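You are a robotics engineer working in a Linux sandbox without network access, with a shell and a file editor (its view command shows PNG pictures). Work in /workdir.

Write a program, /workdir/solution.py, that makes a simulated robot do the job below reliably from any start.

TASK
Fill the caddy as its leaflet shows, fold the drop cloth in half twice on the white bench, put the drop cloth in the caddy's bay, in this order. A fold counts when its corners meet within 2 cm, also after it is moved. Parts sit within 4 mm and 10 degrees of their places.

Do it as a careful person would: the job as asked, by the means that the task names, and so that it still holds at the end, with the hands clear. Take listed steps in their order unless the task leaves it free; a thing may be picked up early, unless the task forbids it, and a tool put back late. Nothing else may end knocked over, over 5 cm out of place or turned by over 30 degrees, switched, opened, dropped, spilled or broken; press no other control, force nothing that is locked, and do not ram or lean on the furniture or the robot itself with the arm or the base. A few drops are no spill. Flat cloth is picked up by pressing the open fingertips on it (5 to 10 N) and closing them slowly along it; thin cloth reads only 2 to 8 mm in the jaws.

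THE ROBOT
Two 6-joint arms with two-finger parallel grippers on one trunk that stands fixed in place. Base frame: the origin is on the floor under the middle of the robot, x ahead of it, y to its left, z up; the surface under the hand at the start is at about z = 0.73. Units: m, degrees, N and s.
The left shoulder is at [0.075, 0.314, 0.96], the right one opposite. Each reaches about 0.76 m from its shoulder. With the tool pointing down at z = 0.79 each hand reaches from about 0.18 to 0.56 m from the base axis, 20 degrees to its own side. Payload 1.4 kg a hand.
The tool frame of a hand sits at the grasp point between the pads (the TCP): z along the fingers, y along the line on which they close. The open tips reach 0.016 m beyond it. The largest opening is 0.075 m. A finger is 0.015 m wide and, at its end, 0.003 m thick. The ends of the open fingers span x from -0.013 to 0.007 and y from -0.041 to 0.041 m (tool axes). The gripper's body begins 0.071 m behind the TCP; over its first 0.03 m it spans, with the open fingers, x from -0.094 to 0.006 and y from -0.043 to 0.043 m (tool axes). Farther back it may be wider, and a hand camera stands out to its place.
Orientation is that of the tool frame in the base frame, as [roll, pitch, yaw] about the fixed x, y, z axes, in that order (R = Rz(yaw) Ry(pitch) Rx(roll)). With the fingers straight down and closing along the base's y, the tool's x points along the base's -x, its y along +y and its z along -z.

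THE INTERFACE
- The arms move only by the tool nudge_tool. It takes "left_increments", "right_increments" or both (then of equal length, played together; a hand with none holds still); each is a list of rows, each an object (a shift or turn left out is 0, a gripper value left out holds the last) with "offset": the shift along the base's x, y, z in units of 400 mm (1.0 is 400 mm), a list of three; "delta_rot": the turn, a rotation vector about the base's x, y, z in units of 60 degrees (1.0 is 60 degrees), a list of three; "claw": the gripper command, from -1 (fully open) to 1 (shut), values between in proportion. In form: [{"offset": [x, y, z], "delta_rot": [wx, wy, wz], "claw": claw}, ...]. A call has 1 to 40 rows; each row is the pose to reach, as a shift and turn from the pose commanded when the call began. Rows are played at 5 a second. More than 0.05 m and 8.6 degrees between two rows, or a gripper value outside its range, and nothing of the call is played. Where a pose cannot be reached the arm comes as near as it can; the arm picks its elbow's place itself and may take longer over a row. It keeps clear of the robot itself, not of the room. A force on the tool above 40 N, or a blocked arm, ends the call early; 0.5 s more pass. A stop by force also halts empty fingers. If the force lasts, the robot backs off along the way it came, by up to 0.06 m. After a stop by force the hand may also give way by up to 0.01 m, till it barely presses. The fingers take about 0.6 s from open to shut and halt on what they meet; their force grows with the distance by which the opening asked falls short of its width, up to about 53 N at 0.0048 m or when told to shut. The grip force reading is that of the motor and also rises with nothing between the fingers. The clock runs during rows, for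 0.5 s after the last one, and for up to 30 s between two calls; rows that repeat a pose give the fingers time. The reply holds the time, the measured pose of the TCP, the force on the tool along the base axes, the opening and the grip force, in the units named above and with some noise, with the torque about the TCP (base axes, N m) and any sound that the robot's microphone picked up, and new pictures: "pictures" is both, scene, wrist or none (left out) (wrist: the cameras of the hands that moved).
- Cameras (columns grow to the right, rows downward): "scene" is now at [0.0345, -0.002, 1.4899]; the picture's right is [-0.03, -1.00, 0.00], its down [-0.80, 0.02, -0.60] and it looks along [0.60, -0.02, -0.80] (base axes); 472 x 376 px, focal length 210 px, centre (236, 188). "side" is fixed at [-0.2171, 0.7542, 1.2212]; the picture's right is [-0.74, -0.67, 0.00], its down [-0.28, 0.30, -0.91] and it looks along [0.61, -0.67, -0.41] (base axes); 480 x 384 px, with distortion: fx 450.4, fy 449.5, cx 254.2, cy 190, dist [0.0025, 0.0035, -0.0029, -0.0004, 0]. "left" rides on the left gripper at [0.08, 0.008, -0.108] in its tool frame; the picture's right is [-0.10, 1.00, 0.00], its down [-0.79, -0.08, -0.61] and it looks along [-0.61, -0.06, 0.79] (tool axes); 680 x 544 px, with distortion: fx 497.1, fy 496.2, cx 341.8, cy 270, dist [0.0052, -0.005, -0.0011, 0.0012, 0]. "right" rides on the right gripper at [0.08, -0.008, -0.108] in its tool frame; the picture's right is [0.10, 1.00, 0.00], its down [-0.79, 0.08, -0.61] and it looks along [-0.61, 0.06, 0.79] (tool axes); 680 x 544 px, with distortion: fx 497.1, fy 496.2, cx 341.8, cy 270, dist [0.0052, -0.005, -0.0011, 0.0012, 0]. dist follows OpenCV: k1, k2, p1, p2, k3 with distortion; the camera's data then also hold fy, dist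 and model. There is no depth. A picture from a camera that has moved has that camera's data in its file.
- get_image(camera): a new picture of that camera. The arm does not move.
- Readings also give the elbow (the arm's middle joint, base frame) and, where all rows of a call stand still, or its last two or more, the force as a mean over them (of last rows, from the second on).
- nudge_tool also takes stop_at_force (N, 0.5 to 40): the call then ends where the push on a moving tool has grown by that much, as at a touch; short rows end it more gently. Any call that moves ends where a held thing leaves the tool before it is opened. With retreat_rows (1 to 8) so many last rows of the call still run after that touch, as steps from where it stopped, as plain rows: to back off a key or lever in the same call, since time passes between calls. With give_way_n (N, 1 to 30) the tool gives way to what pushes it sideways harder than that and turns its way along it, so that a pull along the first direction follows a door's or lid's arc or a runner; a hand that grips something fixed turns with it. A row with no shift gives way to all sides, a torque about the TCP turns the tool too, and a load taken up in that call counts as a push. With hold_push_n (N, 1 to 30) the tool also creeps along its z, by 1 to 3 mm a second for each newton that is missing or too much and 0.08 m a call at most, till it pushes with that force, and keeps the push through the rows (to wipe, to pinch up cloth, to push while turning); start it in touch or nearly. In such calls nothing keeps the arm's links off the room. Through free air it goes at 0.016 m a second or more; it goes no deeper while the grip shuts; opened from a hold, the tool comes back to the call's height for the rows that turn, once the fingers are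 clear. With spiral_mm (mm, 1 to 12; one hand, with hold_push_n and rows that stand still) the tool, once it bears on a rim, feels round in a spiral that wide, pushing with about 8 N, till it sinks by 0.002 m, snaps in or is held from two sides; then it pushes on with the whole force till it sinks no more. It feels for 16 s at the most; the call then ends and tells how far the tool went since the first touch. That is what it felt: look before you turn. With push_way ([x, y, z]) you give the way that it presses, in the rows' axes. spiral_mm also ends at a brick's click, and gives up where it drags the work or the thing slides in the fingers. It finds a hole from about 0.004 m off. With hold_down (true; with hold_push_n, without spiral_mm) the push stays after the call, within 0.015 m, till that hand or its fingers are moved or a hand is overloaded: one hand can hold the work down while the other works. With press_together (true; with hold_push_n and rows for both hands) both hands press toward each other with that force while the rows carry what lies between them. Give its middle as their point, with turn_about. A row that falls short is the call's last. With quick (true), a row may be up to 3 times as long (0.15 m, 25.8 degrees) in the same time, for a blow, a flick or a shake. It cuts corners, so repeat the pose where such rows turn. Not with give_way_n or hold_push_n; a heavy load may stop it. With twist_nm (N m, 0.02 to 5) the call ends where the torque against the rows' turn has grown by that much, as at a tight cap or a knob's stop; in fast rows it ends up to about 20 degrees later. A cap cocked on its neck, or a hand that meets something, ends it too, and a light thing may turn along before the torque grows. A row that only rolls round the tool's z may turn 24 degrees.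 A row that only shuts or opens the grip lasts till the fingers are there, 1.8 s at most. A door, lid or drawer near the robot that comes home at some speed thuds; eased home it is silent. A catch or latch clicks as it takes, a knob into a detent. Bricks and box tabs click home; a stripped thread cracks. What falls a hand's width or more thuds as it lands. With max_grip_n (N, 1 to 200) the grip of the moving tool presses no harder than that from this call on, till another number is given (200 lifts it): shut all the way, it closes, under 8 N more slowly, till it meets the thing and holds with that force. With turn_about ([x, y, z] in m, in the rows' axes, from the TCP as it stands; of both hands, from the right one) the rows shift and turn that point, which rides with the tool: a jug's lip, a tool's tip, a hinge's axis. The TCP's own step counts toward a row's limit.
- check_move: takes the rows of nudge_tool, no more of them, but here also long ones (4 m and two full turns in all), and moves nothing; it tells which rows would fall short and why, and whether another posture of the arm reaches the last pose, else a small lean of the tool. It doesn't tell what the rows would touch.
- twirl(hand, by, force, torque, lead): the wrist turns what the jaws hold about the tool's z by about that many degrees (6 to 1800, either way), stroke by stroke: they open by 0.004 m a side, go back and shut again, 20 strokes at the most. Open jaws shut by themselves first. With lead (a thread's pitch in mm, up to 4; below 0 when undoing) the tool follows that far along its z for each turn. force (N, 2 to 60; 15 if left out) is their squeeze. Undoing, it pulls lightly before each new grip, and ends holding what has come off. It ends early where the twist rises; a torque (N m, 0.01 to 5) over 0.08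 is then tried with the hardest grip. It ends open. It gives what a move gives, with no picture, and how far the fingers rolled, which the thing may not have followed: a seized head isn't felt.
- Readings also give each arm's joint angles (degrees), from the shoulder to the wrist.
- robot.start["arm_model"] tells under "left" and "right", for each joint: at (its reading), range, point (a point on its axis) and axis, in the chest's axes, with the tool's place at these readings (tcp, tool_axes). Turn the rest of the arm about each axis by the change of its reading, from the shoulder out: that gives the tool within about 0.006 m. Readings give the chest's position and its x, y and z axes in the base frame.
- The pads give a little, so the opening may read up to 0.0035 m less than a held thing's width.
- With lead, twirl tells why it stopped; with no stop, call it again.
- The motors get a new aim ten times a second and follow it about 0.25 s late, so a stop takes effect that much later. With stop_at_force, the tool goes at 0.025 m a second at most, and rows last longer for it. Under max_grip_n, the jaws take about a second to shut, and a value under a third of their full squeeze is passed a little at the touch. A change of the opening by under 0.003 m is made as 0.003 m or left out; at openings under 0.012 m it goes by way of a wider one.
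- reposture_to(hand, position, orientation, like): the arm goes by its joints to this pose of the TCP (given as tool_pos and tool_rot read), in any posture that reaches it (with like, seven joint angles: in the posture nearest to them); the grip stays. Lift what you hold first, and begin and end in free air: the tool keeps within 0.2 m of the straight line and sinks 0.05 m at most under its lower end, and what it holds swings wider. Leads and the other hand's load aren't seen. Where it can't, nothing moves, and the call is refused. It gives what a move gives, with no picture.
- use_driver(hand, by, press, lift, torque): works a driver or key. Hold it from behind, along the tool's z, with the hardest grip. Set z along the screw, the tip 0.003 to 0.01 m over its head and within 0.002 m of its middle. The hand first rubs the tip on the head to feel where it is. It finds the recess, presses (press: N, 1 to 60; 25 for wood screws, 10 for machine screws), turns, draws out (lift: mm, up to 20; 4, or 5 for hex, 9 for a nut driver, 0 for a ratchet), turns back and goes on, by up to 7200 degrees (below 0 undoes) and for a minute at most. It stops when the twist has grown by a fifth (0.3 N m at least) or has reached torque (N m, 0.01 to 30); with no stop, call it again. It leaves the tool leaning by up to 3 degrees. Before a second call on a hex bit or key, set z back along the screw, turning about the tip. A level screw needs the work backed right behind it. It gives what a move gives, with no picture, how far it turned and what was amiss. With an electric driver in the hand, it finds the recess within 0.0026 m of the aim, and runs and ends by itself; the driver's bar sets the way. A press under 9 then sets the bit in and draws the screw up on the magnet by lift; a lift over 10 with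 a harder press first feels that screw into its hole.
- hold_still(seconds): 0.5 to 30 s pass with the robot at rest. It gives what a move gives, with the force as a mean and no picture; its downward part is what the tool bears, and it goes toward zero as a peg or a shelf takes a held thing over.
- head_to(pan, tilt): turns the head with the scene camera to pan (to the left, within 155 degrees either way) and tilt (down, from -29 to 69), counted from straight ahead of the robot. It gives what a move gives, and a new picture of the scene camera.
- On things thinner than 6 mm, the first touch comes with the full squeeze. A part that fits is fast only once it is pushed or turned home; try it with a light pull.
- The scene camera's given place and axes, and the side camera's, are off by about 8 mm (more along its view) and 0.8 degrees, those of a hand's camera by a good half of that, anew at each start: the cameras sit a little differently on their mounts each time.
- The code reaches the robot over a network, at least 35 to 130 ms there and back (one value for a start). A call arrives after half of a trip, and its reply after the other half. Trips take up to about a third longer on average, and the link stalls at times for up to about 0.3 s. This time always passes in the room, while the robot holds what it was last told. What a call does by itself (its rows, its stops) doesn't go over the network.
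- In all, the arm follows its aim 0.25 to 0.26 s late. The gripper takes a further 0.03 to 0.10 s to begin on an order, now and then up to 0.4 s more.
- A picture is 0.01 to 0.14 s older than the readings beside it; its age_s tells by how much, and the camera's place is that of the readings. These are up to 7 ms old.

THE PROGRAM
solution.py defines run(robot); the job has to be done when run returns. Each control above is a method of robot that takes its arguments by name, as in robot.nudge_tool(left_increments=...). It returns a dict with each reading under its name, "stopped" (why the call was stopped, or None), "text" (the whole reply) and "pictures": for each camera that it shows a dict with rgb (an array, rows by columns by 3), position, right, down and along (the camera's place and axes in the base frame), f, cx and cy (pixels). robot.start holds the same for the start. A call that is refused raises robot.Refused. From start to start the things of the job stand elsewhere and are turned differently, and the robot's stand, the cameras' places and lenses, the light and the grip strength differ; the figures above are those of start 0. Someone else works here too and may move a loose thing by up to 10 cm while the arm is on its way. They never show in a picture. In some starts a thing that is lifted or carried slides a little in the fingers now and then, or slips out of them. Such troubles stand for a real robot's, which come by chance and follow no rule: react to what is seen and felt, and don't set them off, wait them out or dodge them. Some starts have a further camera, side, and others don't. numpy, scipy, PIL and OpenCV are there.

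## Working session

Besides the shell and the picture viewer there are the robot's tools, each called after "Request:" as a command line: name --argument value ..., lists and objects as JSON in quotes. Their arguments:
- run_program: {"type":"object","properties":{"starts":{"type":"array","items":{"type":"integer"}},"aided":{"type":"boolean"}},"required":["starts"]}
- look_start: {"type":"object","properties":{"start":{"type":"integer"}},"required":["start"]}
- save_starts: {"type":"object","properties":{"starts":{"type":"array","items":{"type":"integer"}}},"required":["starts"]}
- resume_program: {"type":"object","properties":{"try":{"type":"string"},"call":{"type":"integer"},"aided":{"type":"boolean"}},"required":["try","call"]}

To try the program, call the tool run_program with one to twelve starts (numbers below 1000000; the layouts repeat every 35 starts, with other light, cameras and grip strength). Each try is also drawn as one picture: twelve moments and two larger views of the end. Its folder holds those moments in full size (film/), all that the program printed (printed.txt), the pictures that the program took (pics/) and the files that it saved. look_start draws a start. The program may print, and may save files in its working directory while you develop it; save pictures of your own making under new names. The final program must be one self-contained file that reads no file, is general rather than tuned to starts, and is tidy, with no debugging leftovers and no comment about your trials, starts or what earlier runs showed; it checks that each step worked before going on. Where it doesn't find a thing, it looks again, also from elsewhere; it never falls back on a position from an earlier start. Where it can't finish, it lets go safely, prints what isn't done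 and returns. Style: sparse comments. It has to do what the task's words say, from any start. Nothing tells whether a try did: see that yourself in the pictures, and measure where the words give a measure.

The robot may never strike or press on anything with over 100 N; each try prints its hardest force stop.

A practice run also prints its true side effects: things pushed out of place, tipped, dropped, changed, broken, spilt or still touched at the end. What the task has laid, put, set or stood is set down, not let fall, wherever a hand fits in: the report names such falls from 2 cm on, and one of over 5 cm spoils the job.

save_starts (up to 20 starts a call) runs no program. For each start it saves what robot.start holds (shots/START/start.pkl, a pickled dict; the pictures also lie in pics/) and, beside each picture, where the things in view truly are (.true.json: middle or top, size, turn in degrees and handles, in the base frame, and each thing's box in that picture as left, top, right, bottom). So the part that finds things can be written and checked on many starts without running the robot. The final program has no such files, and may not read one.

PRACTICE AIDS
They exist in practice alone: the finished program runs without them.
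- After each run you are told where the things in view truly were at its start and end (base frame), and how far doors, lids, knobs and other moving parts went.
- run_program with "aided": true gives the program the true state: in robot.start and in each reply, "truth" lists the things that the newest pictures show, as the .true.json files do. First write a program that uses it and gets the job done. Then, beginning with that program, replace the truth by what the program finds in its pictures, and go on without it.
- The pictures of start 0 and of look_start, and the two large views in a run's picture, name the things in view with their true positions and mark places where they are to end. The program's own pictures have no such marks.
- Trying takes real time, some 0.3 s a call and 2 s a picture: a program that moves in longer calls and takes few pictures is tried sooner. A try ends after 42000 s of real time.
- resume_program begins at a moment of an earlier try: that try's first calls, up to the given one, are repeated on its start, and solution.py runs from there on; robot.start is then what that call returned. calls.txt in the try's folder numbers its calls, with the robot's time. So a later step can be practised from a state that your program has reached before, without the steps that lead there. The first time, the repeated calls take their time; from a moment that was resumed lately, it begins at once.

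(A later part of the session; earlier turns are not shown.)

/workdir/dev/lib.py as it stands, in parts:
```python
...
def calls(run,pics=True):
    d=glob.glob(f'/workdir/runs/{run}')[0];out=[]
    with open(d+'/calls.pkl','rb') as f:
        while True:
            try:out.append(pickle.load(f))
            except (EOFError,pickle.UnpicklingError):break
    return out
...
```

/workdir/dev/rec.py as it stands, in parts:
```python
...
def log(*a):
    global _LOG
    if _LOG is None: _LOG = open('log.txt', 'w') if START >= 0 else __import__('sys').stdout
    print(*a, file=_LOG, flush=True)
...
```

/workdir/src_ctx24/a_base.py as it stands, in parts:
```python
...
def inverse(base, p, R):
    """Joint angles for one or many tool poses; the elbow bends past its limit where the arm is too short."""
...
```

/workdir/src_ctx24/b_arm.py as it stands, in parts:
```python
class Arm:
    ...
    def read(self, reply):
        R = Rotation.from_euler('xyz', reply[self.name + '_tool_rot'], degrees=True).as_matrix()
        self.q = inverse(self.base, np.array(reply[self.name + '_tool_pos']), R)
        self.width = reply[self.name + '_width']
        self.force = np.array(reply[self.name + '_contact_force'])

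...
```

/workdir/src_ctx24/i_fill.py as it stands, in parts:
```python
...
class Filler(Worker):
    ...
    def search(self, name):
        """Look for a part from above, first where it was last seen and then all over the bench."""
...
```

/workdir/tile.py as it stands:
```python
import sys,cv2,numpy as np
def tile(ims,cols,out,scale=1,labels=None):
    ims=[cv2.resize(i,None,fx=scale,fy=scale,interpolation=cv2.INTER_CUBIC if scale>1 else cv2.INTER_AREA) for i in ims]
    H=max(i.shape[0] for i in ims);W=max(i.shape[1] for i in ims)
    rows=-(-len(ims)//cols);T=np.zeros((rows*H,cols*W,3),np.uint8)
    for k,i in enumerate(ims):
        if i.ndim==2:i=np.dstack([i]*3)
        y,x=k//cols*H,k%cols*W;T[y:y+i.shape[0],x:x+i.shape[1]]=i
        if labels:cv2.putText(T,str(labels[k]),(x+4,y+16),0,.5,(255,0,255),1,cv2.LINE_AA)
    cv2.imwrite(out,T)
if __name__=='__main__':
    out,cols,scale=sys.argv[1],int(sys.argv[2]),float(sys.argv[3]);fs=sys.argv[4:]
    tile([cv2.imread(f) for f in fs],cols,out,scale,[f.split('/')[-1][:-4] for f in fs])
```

View /tmp/s.png

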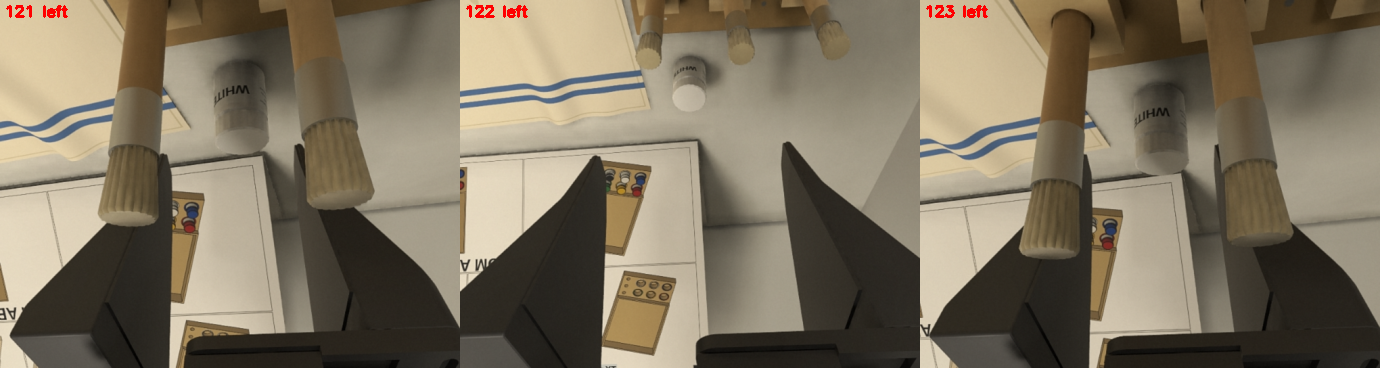

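```bash
cd /workdir && cat > /tmp/fs.py <<'E'
exec(open('/workdir/dev/lib.py').read())
s=int(sys.argv[1]);C=calls(f'035_start{s}');b=np.array([.06,-.3,0])
for i in range(int(sys.argv[2]),int(sys.argv[3])):
    n,k,r=C[i]
    if 'right_tool_pos' not in r:continue
    R=Rotation.from_euler('xyz',r['right_tool_rot'],degrees=True).as_matrix();q=inverse(b,np.array(r['right_tool_pos']),R)
    inc=k.get('right_increments')
    print(i,r['right_tool_pos'],np.degrees(q).round(1),r['right_contact_force'],(r['stopped'] or '')[:48],inc and (len(inc),(400*np.array(inc[-1]['offset'])).round(0),(60*np.array(inc[-1]['delta_rot'])).round(1)))
E
python /tmp/fs.py 0 206 250;sed -n '/^FILLED/,$p' runs/035_start0/log.txt | grep -n -E "GAPS|set r|located" | cut -c1-200 | sed -n 8,30p; cat /tmp/c1.txt /tmp/c2.txt
```

```text
206 [0.1624, -0.5952, 0.9867] [-69.7  15.8  -5.5  76.6  -1.6  -2.4] [2.1, -5.1, 2.3]  (18, array([-278., -463.,  149.]), array([ -26.5,   15.3, -107.5]))
207 [0.1618, -0.5937, 0.9866] [-69.7  15.9  -5.4  77.   -1.6  -2.2] [2.1, -3.7, 1.1]  None
208 [0.5243, -0.037, 0.7787] [ 25.9  77.8 -65.3  76.7  26.2 -88.6] [5.6, 2.7, 0.3]  (28, array([ 367.,  559., -210.]), array([ -16.5,   32.9, -171.3]))
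209 [0.5248, -0.0366, 0.7774] [ 25.9  78.1 -65.6  76.6  26.2 -88.6] [5.0, 2.1, -0.4]  None
210 [0.5342, -0.0359, 0.7724] [ 25.6  80.  -68.2  75.7  25.9 -88.4] [2.8, 1.2, 0.6]  (4, array([  9.,  -9., -16.]), array([-1.6, -0.5, -2.2]))
211 [0.5307, -0.0341, 0.7641] [ 26.   80.6 -67.7  75.1  25.9 -88.2] [-0.7, 0.1, 1.7]  (4, array([ -8.,   8., -14.]), array([1. , 1.4, 0.8]))
212 [0.5346, -0.0344, 0.7623] [ 25.7  77.4 -60.8  69.9  26.2 -88.3] [-6.7, -3.2, 3.7]  (1, array([ 2., -5., -7.]), array([ 0.1, -0.2,  0.7]))
213 [0.5207, -0.0389, 0.7378] [ 25.9  84.4 -69.4  76.3  26.1 -88.6] [4.1, 1.7, 1.0]  (3, array([-4., -2., -5.]), array([-2. ,  0.8,  0.6]))
214 [0.5348, -0.0349, 0.7557] [ 25.7  80.3 -65.2  72.1  25.9 -88.2] [0.4, 0.8, 1.2]  (5, array([10., -0.,  8.]), array([ 0.9, -2. , -1.8]))
215 [0.5259, -0.04, 0.7475] [ 25.8  79.8 -62.3  72.   25.2 -88.2] [-7.6, -3.4, 7.3]  (3, array([-18., -15., -31.]), array([-4.3,  3.9,  0.3]))
216 [0.5306, -0.0361, 0.7545] [ 25.9  78.6 -61.5  70.7  25.6 -88.3] [7.9, 2.8, 0.5]  (3, array([12., 14., 33.]), array([ 3.8, -3.1,  0.3]))
217 [0.5295, -0.0369, 0.7534] [ 25.8  79.8 -63.7  72.3  25.7 -88.2] [5.4, 1.7, -1.7]  (2, array([ 5.,  5., 10.]), array([ 1.9, -0.6,  0.7]))
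218 [0.531, -0.0373, 0.7582] [ 25.6  77.5 -60.1  70.3  26.  -88.9] [7.5, 2.9, -1.7]  (1, array([-1., -2.,  3.]), array([ 0.3, -0.3,  0.1]))
219 [0.5253, -0.0399, 0.755] [ 25.6  78.9 -62.2  72.8  26.  -88.7] [-3.7, -1.6, 0.1]  (1, array([-2., -1.,  0.]), array([-0.4,  1. , -1.4]))
220 [0.5256, -0.0396, 0.7562] [ 25.6  77.  -58.6  70.4  26.1 -88.3] [-2.4, -1.7, -0.6]  (1, array([3., 1., 1.]), array([ 0.4, -0.9, -0. ]))
221 [0.5045, -0.0476, 0.7177] [ 25.8  89.1 -74.2  81.   26.1 -88.8] [1.7, 1.2, 8.0]  (5, array([-47., -23., -71.]), array([-7.2, 11.6,  1.9]))
222 [0.5201, -0.0414, 0.7436] [ 25.8  88.2 -78.5  82.2  25.8 -88.8] [-1.9, -0.7, 14.3]  (3, array([15., -0., -5.]), array([-0.4, -3.8,  0.3]))
223 [0.5414, -0.0288, 0.7835] [ 25.9  81.4 -73.4  77.2  26.2 -88.8] [0.9, -1.0, 6.7]  (3, array([27., 21., 63.]), array([ 5.7, -5.8, -0.7]))
224 [0.5664, -0.0198, 0.834] [ 25.6  70.6 -62.   67.4  26.1 -88.5] [5.1, 1.4, 15.0]  (6, array([10., -1., 14.]), array([ 0.9, -3.1, -1. ]))
225 [0.5856, -0.0102, 0.8547] [ 24.8  73.8 -71.2  68.8  29.2 -90.9] [6.9, 0.8, 5.7] stopped in row 12 (right hand): the force on the (12, array([ 3.,  1., -2.]), array([ 0.1, -0.3,  1.2]))
226 [0.5481, -0.0276, 0.7922] [ 24.9  78.5 -69.1  74.2  28.9 -90.9] [-36.6, -16.2, 4.7] stopped in row 7 (right hand): the arm was block (23, array([ -96.,  -48., -156.]), array([-16.2,  25.3,  -1.9]))
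227 [0.5206, -0.0411, 0.7543] [ 24.8  82.9 -69.6  78.7  29.  -91.3] [-34.8, -15.9, 3.6] stopped in row 1 (right hand): the force on the  (3, array([-22., -21., -45.]), array([-6.3,  5.8, -0.7]))
228 [0.5151, -0.0435, 0.7479] [ 24.8  85.  -72.4  81.1  29.  -91.3] [-16.7, -8.3, 0.9]  None
229 [0.5151, -0.0435, 0.7479] [ 24.8  85.  -72.4  81.1  29.  -91.3] [-16.6, -7.5, 1.7]  None
230 [0.5151, -0.0435, 0.7479] [ 24.8  85.  -72.4  81.1  29.  -91.3] [-16.6, -8.4, 1.3]  None
231 [0.5151, -0.0435, 0.748] [ 24.8  85.  -72.4  81.1  29.  -91.3] [-16.7, -8.6, -0.1]  None
232 [0.5151, -0.0435, 0.748] [ 24.8  85.  -72.4  81.1  29.  -91.3] [-16.8, -8.6, 0.2]  None
233 [0.5151, -0.0435, 0.748] [ 24.8  85.  -72.4  81.1  29.  -91.3] [-17.8, -7.4, -0.7]  None
234 [0.5151, -0.0435, 0.7481] [ 24.8  85.  -72.5  81.2  29.  -91.3] [-17.9, -8.5, -0.5]  None
235 [0.5151, -0.0435, 0.7481] [ 24.8  85.  -72.5  81.2  29.  -91.3] [-16.9, -7.8, 0.3]  None
236 [0.5151, -0.0435, 0.7481] [ 24.8  85.  -72.5  81.2  29.  -91.3] [-16.9, -8.9, 0.2]  None
237 [0.5151, -0.0435, 0.7481] [ 24.8  85.  -72.5  81.2  29.  -91.3] [-16.8, -8.5, 0.5]  None
238 [0.5151, -0.0435, 0.7481] [ 24.8  85.  -72.5  81.2  29.  -91.3] [-17.8, -8.0, -0.8]  None
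239 [0.4838, -0.0527, 0.7344] [ 22.5  81.6 -59.6  79.8  37.4 -93.6] [-132.4, -45.5, 17.2] stopped in row 2 (right hand): the force on the  (6, array([0., 0., 0.]), array([0., 0., 0.]))
240 [0.4712, -0.0581, 0.7211] [ 22.4  85.4 -63.5  83.9  37.7 -93.8] [-1.7, -0.6, -1.1] stopped in row 1 (right hand): the arm was block (3, array([ -7., -17., -37.]), array([-4.9,  0.2,  1.7]))
241 [0.4666, -0.0607, 0.7098] [ 22.3  86.4 -62.7  83.3  37.7 -93.8] [8.3, 2.4, -1.8] stopped in row 4 (right hand): the arm was block (4, array([0., 0., 0.]), array([0., 0., 0.]))
242 [0.4647, -0.0617, 0.705] [ 22.3  87.9 -64.6  84.3  37.6 -93.7] [6.4, 1.9, -1.4] stopped in row 3 (right hand): the arm was block (3, array([0., 0., 0.]), array([0., 0., 0.]))
243 [0.5292, -0.0396, 0.751] [ 25.4  83.1 -69.7  76.2  26.2 -88.9] [6.2, 1.6, -2.5]  (15, array([67., 23., 53.]), array([ -5.2, -20.3,   0.4]))
246 [0.5327, -0.0383, 0.7593] [ 25.5  79.7 -64.9  73.1  25.8 -88.5] [3.7, 1.8, -0.3]  (4, array([0., 0., 0.]), array([0., 0., 0.]))
247 [0.5256, -0.0398, 0.7476] [ 25.6  82.1 -67.   75.   26.  -88.8] [-0.9, -1.1, 5.8]  (5, array([-23.,  -5., -37.]), array([-1.3,  6. ,  1.2]))
248 [0.5401, -0.0351, 0.7609] [ 25.6  77.5 -60.7  68.7  25.5 -88.8] [0.8, 0.5, 11.0]  (3, array([ -5., -18., -16.]), array([-4.6, -0.1, -0.3]))
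249 [0.5187, -0.0456, 0.7466] [ 25.6  78.4 -59.4  72.2  25.1 -88.6] [-0.6, -0.5, 9.0]  (7, array([0., 0., 0.]), array([0., 0., 0.]))
12:   GAPS tips score 24 fitting 22 of 32
14:   GAPS tips score 24 fitting 21 of 32
16:   GAPS tips score 36 fitting 25 of 51
17:   >> 178 t462 set r seen [1.3,2.2,1.7] read [-1.1,-1.6,-0.1] F 9 w 42.1
18:   GAPS tips score 33 fitting 25 of 49
19:   >> 185 t469 set r seen [3.4,3.4,0.9] read [-2.7,-1.0,-0.4] F 9 w 42.1
20:   GAPS tips score 33 fitting 26 of 44
21:   >> 192 t476 set r seen [1.2,1.1,1.5] read [-4.1,-4.4,0.0] F 10 w 42.1
25:   GAPS 0.001  5/6 22/18 17/18 9/58 | 4/8 1/3 0/5 0/13
30:   GAPS 0.000  0/0
31:   >> 207 t510 located Half [ 0.4405  0.1302 -1.0512] share 0.87 [[3.4,2.9],[3.3,0.2],[9.0,-2.0],[5.1,1.9]] xo,e [3.7,-1.6]
32:   GAPS SITE 0.340 -0.045 -7 cost 1.05
33:   GAPS 0.006 (np.int64(7), np.int64(1)) -9/6 | 0/0
34:   GAPS sidle 0.079 back 0.00
35:   GAPS sidle 0.062 back 0.00
36:   GAPS tips score 58 fitting 58 of 80
37:   >> 215 t534 set r seen [-2.0,-8.4,2.6] read [1.8,-6.1,0.2] F 7 w 43.2
38:   GAPS tips score 22 fitting 18 of 55
39:   >> 222 t542 set r seen [-1.8,5.1,2.5] read [-0.0,-12.8,-4.3] F 14 w 43.2
40:   GAPS tips score 30 fitting 27 of 64
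41:   >> 227 t550 set r seen [0.9,-0.8,2.4] read [-0.4,-11.7,6.9] F 4 w 42.9
42:   GAPS tips score 54 fitting 48 of 109
44:   GAPS tips score 56 fitting 51 of 109
18 Trouble('the yellow pot was not found')
18 120 132
```

```bash
cd /workdir && cat dev/t_sites.py; OMP_NUM_THREADS=1 timeout 500 python dev/t_sites.py | tail -22; cat /tmp/c1.txt /tmp/c2.txt
```

```text
exec(open('/workdir/dev/plan_view.py').read().split("if __name__")[0]); exec(open('/workdir/dev/fake.py').read()); exec(open('/workdir/dev/rec.py').read())
ims=[]; log=lambda *a:print(*a,end=" ")
for s in range(20):
    START=s if os.path.exists(f'/workdir/states/s{s}.pkl') and s not in (0,4,6,9) else 1
    w=fresh_state(Folder,Fake(START)); w.world=World(*true_marks(s),w.arms)
    w.world.parts={n:w.world.seat(n) for n in Caddy.HOLES}
    print("\n",s,end=""); t=time.time(); h=first_site(w.world,*w.arms); t=time.time()-t; print('%.1f'%t,end=''); q=second_site(w.world,w.right)
    R=lambda m,x0,x1,y0,y1:m.world([[x0,y0,0],[x1,y0,0],[x1,y1,0],[x0,y1,0]])
    ims.append(layout(s,[(R(h,0,.199,-.147,.147),(0,0,255)),(R(h,-.04,0,-.147,.147),(150,150,255)),(R(q,0,.199,0,.147),(255,0,0))]))
sheet_of(ims)

 0   GAPS SITE 0.420 0.120 -50 cost 5.34 3.1   GAPS SITE 0.340 -0.045 -7 cost 1.05 
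 1   GAPS SITE 0.330 0.040 -55 cost 1.16 3.7   GAPS SITE 0.340 -0.045 -7 cost 1.05 
 2   GAPS SITE 0.360 0.070 -45 cost 1.40 3.7   GAPS SITE 0.355 -0.015 -15 cost 0.95 
 3   GAPS SITE 0.420 0.060 -70 cost 5.32 3.5   GAPS SITE 0.340 0.000 -15 cost 0.82 
 4   GAPS SITE 0.345 0.080 -65 cost 2.35 3.9   GAPS SITE 0.340 -0.045 -7 cost 1.05 
 5   GAPS SITE 0.360 0.130 -50 cost 2.08 4.6   GAPS SITE 0.355 -0.030 -15 cost 0.95 
 6   GAPS SITE 0.405 0.040 -50 cost 2.06 3.4   GAPS SITE 0.340 -0.045 -7 cost 1.05 
 7   GAPS SITE 0.345 0.060 -50 cost 1.01 3.5   GAPS SITE 0.340 0.000 -15 cost 1.01 
 8   GAPS SITE 0.375 0.100 -60 cost 3.35 3.9   GAPS SITE 0.340 -0.045 -7 cost 1.05 
 9   GAPS SITE 0.390 0.060 -65 cost 2.99 3.0   GAPS SITE 0.340 -0.045 -7 cost 1.05 
 10   GAPS SITE 0.390 0.100 -70 cost 4.63 3.2   GAPS SITE 0.355 -0.015 -15 cost 0.95 
 11   GAPS SITE 0.360 0.060 -50 cost 1.08 3.3   GAPS SITE 0.340 -0.045 -7 cost 1.05 
 12   GAPS SITE 0.360 0.070 -50 cost 1.16 2.6   GAPS SITE 0.340 -0.045 -7 cost 1.05 
 13   GAPS SITE 0.360 0.170 -50 cost 2.81 3.2   GAPS SITE 0.340 0.045 -7 cost 1.09 
 14   GAPS SITE 0.405 0.040 -50 cost 2.06 3.2   GAPS SITE 0.340 -0.045 -7 cost 1.05 
 15   GAPS SITE 0.360 0.060 -50 cost 1.08 3.4   GAPS SITE 0.340 0.000 -15 cost 0.95 
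 16   GAPS SITE 0.420 0.040 -55 cost 1.96 3.7   GAPS SITE 0.340 -0.045 -7 cost 1.05 
 17   GAPS SITE 0.420 0.090 -65 cost 4.10 3.7   GAPS SITE 0.340 -0.030 -7 cost 1.05 
 18   GAPS SITE 0.405 0.060 -50 cost 1.99 3.5   GAPS SITE 0.340 -0.045 -7 cost 1.05 
 19   GAPS SITE 0.360 0.060 -45 cost 1.52 3.5   GAPS SITE 0.340 -0.030 -15 cost 0.80 18 Trouble('the yellow pot was not found')
18 120 132
```

View /tmp/s.png

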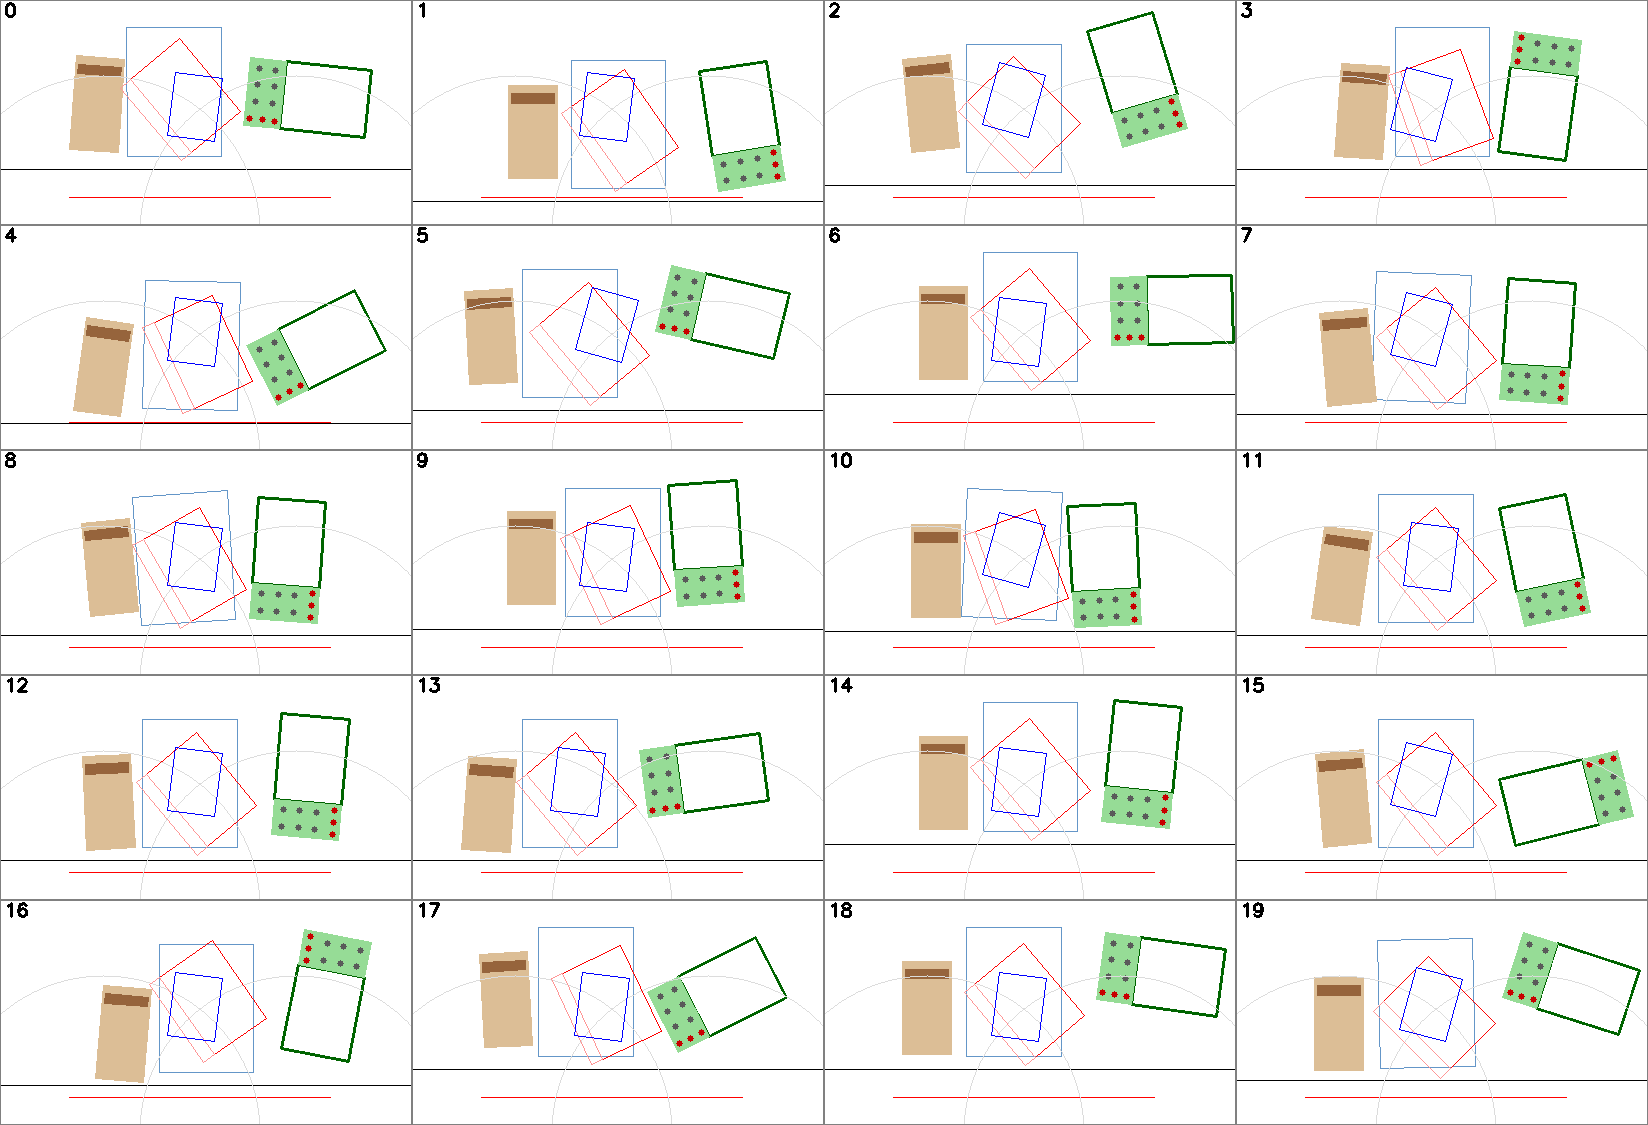

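```bash
cd /workdir && for s in 0 4 6 9 10 11 14 17 18; do echo "== $s"; sed -n '/^FILLED/,$p' runs/035_start$s/log.txt | grep -E "GAPS SITE|located Half|located Sheet|STATE (8|12)|pinched" | head -7 | cut -c1-190 | grep -v "SITE 0.3[45][05] -\?0.0[0-4][05] -\(7\|15\)"; done; grep -n "0.24\|0.25" dev/plan_view.py | head -5; cat /tmp/c1.txt /tmp/c2.txt
```

```text
== 0
   >> 151 t428 located Sheet [ 0.4928  0.087  -0.011 ] share 0.88 [[3.7,-0.9],[1.2,1.4],[-2.8,1.4],[-4.2,-3.0]] 
   GAPS SITE 0.420 0.130 -55 cost 4.27
   >> 195 t481 pinched w [2.2,2.4] moved [[14,1],[17,-5],[-21,-5],[-19,3]]
   STATE 8 [260, 2, 21, 0, -10, 1, 15, 8]
   STATE 12 [260, 6, 10, 1, -22, 2, 9, 23]
   >> 207 t510 located Half [ 0.4405  0.1302 -1.0512] share 0.87 [[3.4,2.9],[3.3,0.2],[9.0,-2.0],[5.1,1.9]] xo,e [3.7,-1.6]
== 4
   >> 323 t1152 located Sheet [ 0.4006  0.0289 -0.0636] share 0.94 [[6.5,-1.2],[3.2,-2.6],[-0.4,3.2],[1.3,-3.6]] 
   GAPS SITE 0.330 0.100 -45 cost 1.63
   >> 351 t1192 pinched w [2.2,2.2] moved [[19,1],[23,-1],[-20,-4],[-19,6]]
   STATE 8 [255, -3, 10, 4, -12, 2, 15, 6]
   STATE 12 [257, 6, 3, 12, -6, 4, 13, 16]
   >> 363 t1221 located Half [ 0.3458  0.1073 -0.8554] share 0.87 [[3.9,-1.5],[7.4,-5.2],[12.9,-3.4],[8.8,-0.5]] xo,e [5.2,1.4]
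== 6
   >> 281 t766 located Sheet [ 0.497  -0.0215  0.0101] share 0.95 [[1.1,1.9],[0.0,1.3],[-3.0,-0.8],[0.0,-4.2]] 
   GAPS SITE 0.405 0.040 -50 cost 2.23
   >> 315 t809 pinched w [2.0,2.0] moved [[19,1],[18,-2],[-20,-1],[-23,6]]
   STATE 8 [264, -2, 8, 3, -25, 0, 16, 8]
   STATE 12 [268, 6, -1, 5, -27, -2, 15, 27]
   >> 327 t839 located Half [ 0.4153  0.0453 -0.9135] share 0.89 [[3.3,1.5],[5.1,-1.1],[12.8,5.6],[26.0,8.0]] xo,e [15.2,6.6]
== 9
   >> 271 t706 located Sheet [ 0.4602 -0.0026  0.006 ] share 0.95 [[1.0,0.1],[-1.4,-0.5],[-4.4,-3.0],[-1.0,-7.4]] 
   GAPS SITE 0.390 0.070 -65 cost 3.85
   >> 287 t730 pinched w [2.2,2.2] moved [[22,1],[22,-2],[-18,-4],[-18,4]]
   STATE 8 [257, 1, 23, -5, -4, 2, 15, 10]
   STATE 12 [248, -12, 11, -6, -21, -1, 17, 23]
   >> 299 t760 located Half [ 0.4188  0.0685 -1.2411] share 0.87 [[4.8,1.1],[7.8,0.1],[12.9,-0.6],[12.4,1.6]] xo,e [6.3,-0.1]
== 10
   >> 284 t790 located Sheet [ 0.4548  0.0329 -0.0442] share 0.96 [[-2.2,-1.6],[-1.0,-2.4],[-3.8,-0.3],[-1.6,-9.4]] 
   GAPS SITE 0.390 0.100 -70 cost 5.19
   >> 312 t828 pinched w [2.3,2.3] moved [[20,1],[19,-3],[-20,-6],[-21,7]]
   STATE 8 [261, 5, 26, -7, 3, -1, 14, 13]
   STATE 12 [267, 2, 14, -4, -11, 1, 12, 15]
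   >> 324 t859 located Half [ 0.3887  0.1035 -1.2178] share 0.87 [[2.2,-2.2],[6.2,-4.1],[9.0,-5.2],[7.5,-2.1]] xo,e [4.1,-0.5]
== 11
   >> 277 t730 located Sheet [0.4516 0.0355 0.0173] share 0.96 [[0.7,1.7],[0.1,0.1],[-2.9,-0.0],[-1.3,-3.4]] 
   GAPS SITE 0.360 0.050 -50 cost 1.08
   >> 328 t790 pinched w [2.0,2.0] moved [[17,0],[16,-2],[-23,-4],[-23,3]]
   STATE 8 [262, -3, 6, 6, -13, 1, 15, 11]
   STATE 12 [261, 7, -4, 8, -15, 1, 12, 32]
   >> 340 t820 located Half [ 0.3699  0.0495 -0.9184] share 0.89 [[2.1,0.9],[4.2,-3.1],[9.2,1.9],[20.7,5.7]] xo,e [11.8,4.9]
== 14
   >> 261 t694 located Sheet [ 0.5025 -0.007   0.0311] share 0.91 [[0.9,0.5],[-0.6,-0.1],[-3.6,-2.8],[-0.1,-6.3]] 
   GAPS SITE 0.420 0.050 -50 cost 2.26
   >> 305 t748 pinched w [2.0,2.2] moved [[22,3],[16,0],[-26,-10],[-18,-3]]
   STATE 8 [262, 3, 10, 2, -25, 1, 16, 11]
   STATE 12 [265, 5, 0, 7, -33, 1, 15, 33]
   >> 317 t778 located Half [ 0.432   0.052  -0.9333] share 0.86 [[3.3,3.9],[5.6,-0.3],[10.2,6.2],[25.1,10.4]] xo,e [13.2,6.5]
== 17
   >> 254 t682 located Sheet [0.4927 0.0895 0.0099] share 0.95 [[-1.4,-0.9],[-0.1,-1.5],[-3.1,-0.5],[-2.4,-3.9]] 
   GAPS SITE 0.420 0.140 -50 cost 4.21
   >> 312 t752 pinched w [2.1,2.1] moved [[20,2],[18,-1],[-20,-5],[-18,2]]
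   STATE 8 [260, -3, 23, -2, -14, 2, 16, 11]
   STATE 12 [262, 4, 12, 4, -24, -1, 17, 23]
   >> 324 t784 located Half [ 0.4415  0.1449 -0.9748] share 0.92 [[4.0,1.0],[4.9,-2.2],[11.0,-0.2],[8.7,2.7]] xo,e [5.4,1.8]
== 18
   >> 136 t376 located Sheet [0.4885 0.0366 0.0026] share 0.93 [[0.7,1.7],[0.8,1.1],[-2.2,0.5],[-0.3,-2.9]] 
   GAPS SITE 0.390 0.060 -45 cost 1.90
   >> 161 t410 pinched w [2.1,2.4] moved [[19,1],[18,-3],[-22,-4],[-23,3]]
   STATE 8 [262, -1, 8, 6, -17, 0, 15, 11]
   STATE 12 [266, 15, 1, 9, -29, 3, 14, 35]
   >> 173 t440 located Half [ 0.4164  0.0683 -0.9056] share 0.88 [[4.1,1.8],[6.1,-1.2],[16.4,2.2],[22.2,5.3]] xo,e [14.2,3.4]
7:    e=sh.place[0]-.24; cv2.line(im,px([e,.62]),px([e,-.66]),(0,0,0),1); cv2.line(im,px([.167,.405]),px([.167,-.405]),(0,0,255),1)
18 Trouble('the yellow pot was not found')
18 120 132
```

```bash
cd /workdir && for s in 0 4 10 9 6 11 18; do echo "== $s"; sed -n '/located Half/,$p' runs/035_start$s/log.txt | grep -E "located Half|set l|closed left|pinched" | cut -c1-170 | tail -4; done; cat /tmp/c1.txt /tmp/c2.txt
```

```text
== 0
   >> 238 t562 set l seen [-1.5,-0.0,3.4] read [1.2,-2.5,2.6] F 14 w 40.5
241 closed left p [0.4472 0.1143 0.7501] pitch 28.0 F [ 0.  -0.3 -0.1] w 0.0030 g 53.1 stop stopped in row 4 (right hand): the arm was blocked; the commanded pose is now 
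   >> 243 t575 pinched w [3.0,0.0] moved [[1,-20],[-24,16],[-25,17],[2,-20]]
   >> 251 t585 pinched w [3.0,1.9] moved [[9,-1],[31,-5],[26,-6],[8,0]]
== 4
   >> 388 t1256 set l seen [-0.4,1.2,2.4] read [0.3,2.4,0.8] F 12 w 40.0
   >> 394 t1263 set l seen [-0.9,1.1,2.4] read [0.1,2.5,0.3] F 12 w 40.0
395 closed left p [0.3556 0.0994 0.7454] pitch 27.4 F [-0.8  0.6 11.6] w 0.0061 g 13.9 stop None
   >> 397 t1278 pinched w [3.5,2.1] moved [[5,-15],[-1,21],[-2,18],[4,-13]]
== 10
   >> 345 t890 set l seen [5.1,5.5,2.4] read [3.0,1.0,0.1] F 12 w 39.9
   >> 352 t898 set l seen [-1.7,0.6,2.5] read [-4.0,-3.6,0.4] F 10 w 39.9
353 closed left p [0.3887 0.095  0.7456] pitch 27.0 F [ 1.1 -0.7 11.4] w 0.0038 g 50.2 stop None
   >> 355 t904 pinched w [3.8,3.0] moved [[1,-15],[-1,17],[-2,17],[-1,-16]]
== 9
   >> 299 t760 located Half [ 0.4188  0.0685 -1.2411] share 0.87 [[4.8,1.1],[7.8,0.1],[12.9,-0.6],[12.4,1.6]] xo,e [6.3,-0.1]
   >> 319 t789 set l seen [0.2,0.4,3.0] read [-0.4,-0.8,1.8] F 11 w 40.6
320 closed left p [0.4238 0.0574 0.747 ] pitch 26.7 F [-1.8  1.1 12.8] w 0.0022 g 52.8 stop None
   >> 322 t795 pinched w [2.2,1.9] moved [[-2,-16],[2,14],[3,3],[3,-2]]
== 6
   >> 327 t839 located Half [ 0.4153  0.0453 -0.9135] share 0.89 [[3.3,1.5],[5.1,-1.1],[12.8,5.6],[26.0,8.0]] xo,e [15.2,6.6]
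   >> 354 t877 set l seen [-2.4,0.2,3.0] read [4.0,1.2,0.6] F 12 w 39.8
355 closed left p [0.4258 0.0339 0.7458] pitch 27.7 F [-1.4 -0.2 12.2] w 0.0020 g 50.4 stop None
   >> 357 t882 pinched w [2.0,2.8] moved [[6,-17],[7,15],[3,12],[9,-12]]
== 11
   >> 370 t861 set l seen [-3.9,-0.2,2.7] read [-3.8,0.2,0.8] F 10 w 40.8
   >> 377 t868 set l seen [-1.2,-0.2,2.8] read [-1.2,0.4,0.8] F 11 w 40.8
378 closed left p [0.3768 0.0409 0.746 ] pitch 26.8 F [-1.1  0.  12.2] w 0.0054 g 6.1 stop None
   >> 380 t878 pinched w [2.0,1.7] moved [[0,-19],[6,16],[4,12],[-1,-13]]
== 18
   >> 244 t540 set l seen [-0.1,0.1,2.4] read [7.3,7.1,1.5] F 11 w 40.8
245 closed left p [0.4343 0.0579 0.7465] pitch 27.3 F [ 0.2  0.1 12.6] w 0.0021 g 50.9 stop None
   >> 247 t550 pinched w [2.1,0.0] moved [[-25,-31],[17,21],[23,8],[-12,-1]]
   >> 255 t562 pinched w [2.1,1.8] moved [[10,5],[10,0],[10,-2],[9,2]]
18 Trouble('the yellow pot was not found')
18 120 132
```

```bash
cd /workdir && cat > dev/btable.py <<'E'
import glob,re,sys,json
rows=[]
for run in sys.argv[1:]:
  for f in sorted(glob.glob(f'/workdir/runs/{run}_start*/log.txt'),key=lambda f:int(f.split('start')[1].split('/')[0])):
    T=open(f).read()
    if 'located Half' not in T:continue
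    head,_,T=T.rpartition('located Half');L=T.split('\n');m=re.search(r'(\[\[.*\]\])',L[0])
    if not m: continue
    c=json.loads(m[1]);xo=[c[3][0]-c[0][0],c[2][0]-c[1][0]];e=[c[3][1]-c[0][1],c[2][1]-c[1][1]]
    pin=[i for i,l in enumerate(L) if ' pinched ' in l]
    if not pin:continue
    sets=[l for l in L[:pin[0]] if 'set l' in l]
    mv=json.loads(re.search(r'moved (\S+)',L[pin[0]])[1]);w=json.loads(re.search(r' w (\S+)',L[pin[0]])[1])
    cl=[l for l in L[:pin[0]] if 'closed left' in l]
    print(run,'%2s'%f.split('start')[1].split('/')[0],'xo %4.1f %4.1f e %4.1f %4.1f'%(*xo,*e),'y0 %4.1f'%((c[0][1]+c[1][1])/2),'x0 %3.1f'%((c[0][0]+c[1][0])/2),'n',len(sets),sets and re.search(r'seen (\S+)',sets[-1])[1],sets and sets[-1].split(' F ')[1],cl and re.search(r'pitch \S+',cl[-1])[0],'| w',w[0],'top',mv[1][1]-mv[0][1],'bot',mv[2][1]-mv[3][1],'' if mv[2][1]-mv[3][1]>18 else 'MISS')
E
python dev/btable.py 033 034 035; cat /tmp/c1.txt /tmp/c2.txt
```

```text
033  1 xo  4.4  3.9 e -0.7 -1.5 y0 -0.4 x0 3.1 n 2 [-1.4,-0.7,1.3] 12 w 40.6 pitch 13.6 | w 2.9 top 35 bot 35 
033  2 xo  2.8  5.5 e -3.0 -2.5 y0  0.7 x0 5.5 n 3 [-4.5,-1.2,2.7] 11 w 40.9 pitch 21.4 | w 2.2 top 34 bot 7 MISS
033  3 xo  1.9  3.6 e -2.5 -3.7 y0 -0.7 x0 6.8 n 2 [2.5,-0.6,1.9] 13 w 39.8 pitch 14.3 | w 2.9 top 53 bot 39 
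033  5 xo  5.4  5.3 e -2.7 -1.3 y0 -1.1 x0 3.7 n 1 [-0.1,-0.3,2.0] 10 w 40.9 pitch 22.0 | w 3.0 top 35 bot 33 
033  7 xo  5.8  3.0 e -0.8 -1.1 y0  0.5 x0 2.4 n 2 [-3.4,-0.3,1.5] 12 w 40.6 pitch 14.2 | w 2.9 top 35 bot 31 
033  8 xo  9.5  6.6 e -2.3 -1.3 y0  0.1 x0 3.8 n 1 [4.3,-0.8,2.4] 12 w 39.8 pitch 22.5 | w 2.8 top 37 bot 34 
033 10 xo -2.8  3.0 e -1.6 -2.7 y0 -12.8 x0 15.0 n 1 [-0.3,-0.7,2.2] 11 w 40.7 pitch 13.6 | w 3.0 top 16 bot 14 MISS
033 12 xo  6.0  3.8 e -1.9 -1.6 y0  0.5 x0 3.6 n 1 [1.5,0.8,2.8] 12 w 40.8 pitch 22.3 | w 3.0 top 36 bot 35 
033 13 xo  5.2  6.0 e -1.5 -2.0 y0  0.2 x0 3.5 n 3 [-1.9,0.7,1.8] 11 w 40.0 pitch 13.7 | w 3.0 top 34 bot 34 
033 15 xo  3.9  3.0 e -1.5 -1.0 y0 -0.8 x0 4.1 n 4 [0.1,0.3,2.9] 11 w 41.0 pitch 22.3 | w 3.0 top 35 bot 34 
033 16 xo  3.3  3.3 e -3.9 -3.9 y0  0.9 x0 1.8 n 1 [0.9,0.7,2.1] 11 w 41.0 pitch 14.0 | w 2.1 top 32 bot 13 MISS
033 19 xo  3.8  1.9 e -1.5 -2.5 y0  0.5 x0 3.9 n 3 [3.9,0.8,3.3] 11 w 40.0 pitch 22.1 | w 2.2 top 33 bot 10 MISS
034  1 xo  1.8  4.0 e -4.1 -4.6 y0 -0.6 x0 3.6 n 7 [1.8,1.6,2.8] 12 w 40.6 pitch 27.6 | w 2.2 top 34 bot 6 MISS
034  2 xo 13.0  4.4 e -0.9 -0.7 y0  2.0 x0 3.8 n 3 [-1.4,-1.3,3.6] 11 w 40.9 pitch 27.1 | w 5.9 top 30 bot 30 
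034  3 xo  6.9  6.0 e  1.2 -1.9 y0 -1.1 x0 8.1 n 1 [1.9,-1.0,3.1] 11 w 40.8 pitch 27.7 | w 6.0 top 35 bot 33 
034  5 xo  7.8  3.5 e  0.1  1.1 y0 -0.4 x0 4.2 n 2 [-0.8,-0.3,2.9] 12 w 40.9 pitch 27.3 | w 6.6 top 32 bot 29 
034  7 xo  4.6  2.4 e -3.9 -3.3 y0  2.3 x0 0.0 n 4 [-1.0,-1.4,2.2] 10 w 40.6 pitch 27.0 | w 2.2 top 37 bot 13 MISS
034  8 xo  0.4  4.0 e -4.3 -4.6 y0 -0.7 x0 4.2 n 2 [-0.8,-0.9,2.8] 12 w 40.0 pitch 27.7 | w 2.3 top 35 bot 31 
034 12 xo  7.0 -1.0 e  0.6  3.5 y0  0.1 x0 3.5 n 2 [-1.3,-0.4,2.4] 11 w 40.0 pitch 27.2 | w 4.0 top 39 bot 31 
034 13 xo 10.8  3.6 e -1.1 -0.4 y0 -0.9 x0 4.2 n 2 [-1.7,-0.5,2.9] 12 w 41.0 pitch 27.5 | w 6.0 top 40 bot 36 
034 15 xo  4.3  2.2 e -0.9 -0.4 y0 -0.8 x0 4.5 n 2 [-3.0,0.5,3.1] 15 w 40.7 pitch 27.6 | w 6.1 top 34 bot 33 
034 16 xo  8.8  0.9 e -3.4 -2.1 y0  3.5 x0 2.5 n 3 [1.0,0.7,2.8] 10 w 40.0 pitch 27.1 | w 3.9 top 38 bot 35 
034 19 xo 35.9 34.3 e -3.2 -1.9 y0  1.6 x0 3.1 n 3 [1.4,-1.2,2.8] 10 w 40.0 pitch 27.4 | w 2.4 top 38 bot 6 MISS
035  0 xo  1.7  5.7 e -1.0 -2.2 y0  1.6 x0 3.3 n 2 [-1.5,-0.0,3.4] 14 w 40.5 pitch 28.0 | w 3.0 top 36 bot 37 
035  4 xo  4.9  5.5 e  1.0  1.8 y0 -3.4 x0 5.7 n 3 [-0.9,1.1,2.4] 12 w 40.0 pitch 27.4 | w 3.5 top 36 bot 31 
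035  6 xo 22.7  7.7 e  6.5  6.7 y0  0.2 x0 4.2 n 1 [-2.4,0.2,3.0] 12 w 39.8 pitch 27.7 | w 2.0 top 32 bot 24 
035  9 xo  7.6  5.1 e  0.5 -0.7 y0  0.6 x0 6.3 n 1 [0.2,0.4,3.0] 11 w 40.6 pitch 26.7 | w 2.2 top 30 bot 5 MISS
035 10 xo  5.3  2.8 e  0.1 -1.1 y0 -3.1 x0 4.2 n 2 [-1.7,0.6,2.5] 10 w 39.9 pitch 27.0 | w 3.8 top 32 bot 33 
035 11 xo 18.6  5.0 e  4.8  5.0 y0 -1.1 x0 3.2 n 3 [-1.2,-0.2,2.8] 11 w 40.8 pitch 26.8 | w 2.0 top 35 bot 25 
035 18 xo 18.1 10.3 e  3.5  3.4 y0  0.3 x0 5.1 n 4 [-0.1,0.1,2.4] 11 w 40.8 pitch 27.3 | w 2.1 top 52 bot 9 MISS
18 Trouble('the yellow pot was not found')
18 120 132
16 EndOfLog('243 wanted nudge_tool')
16 88 243
```

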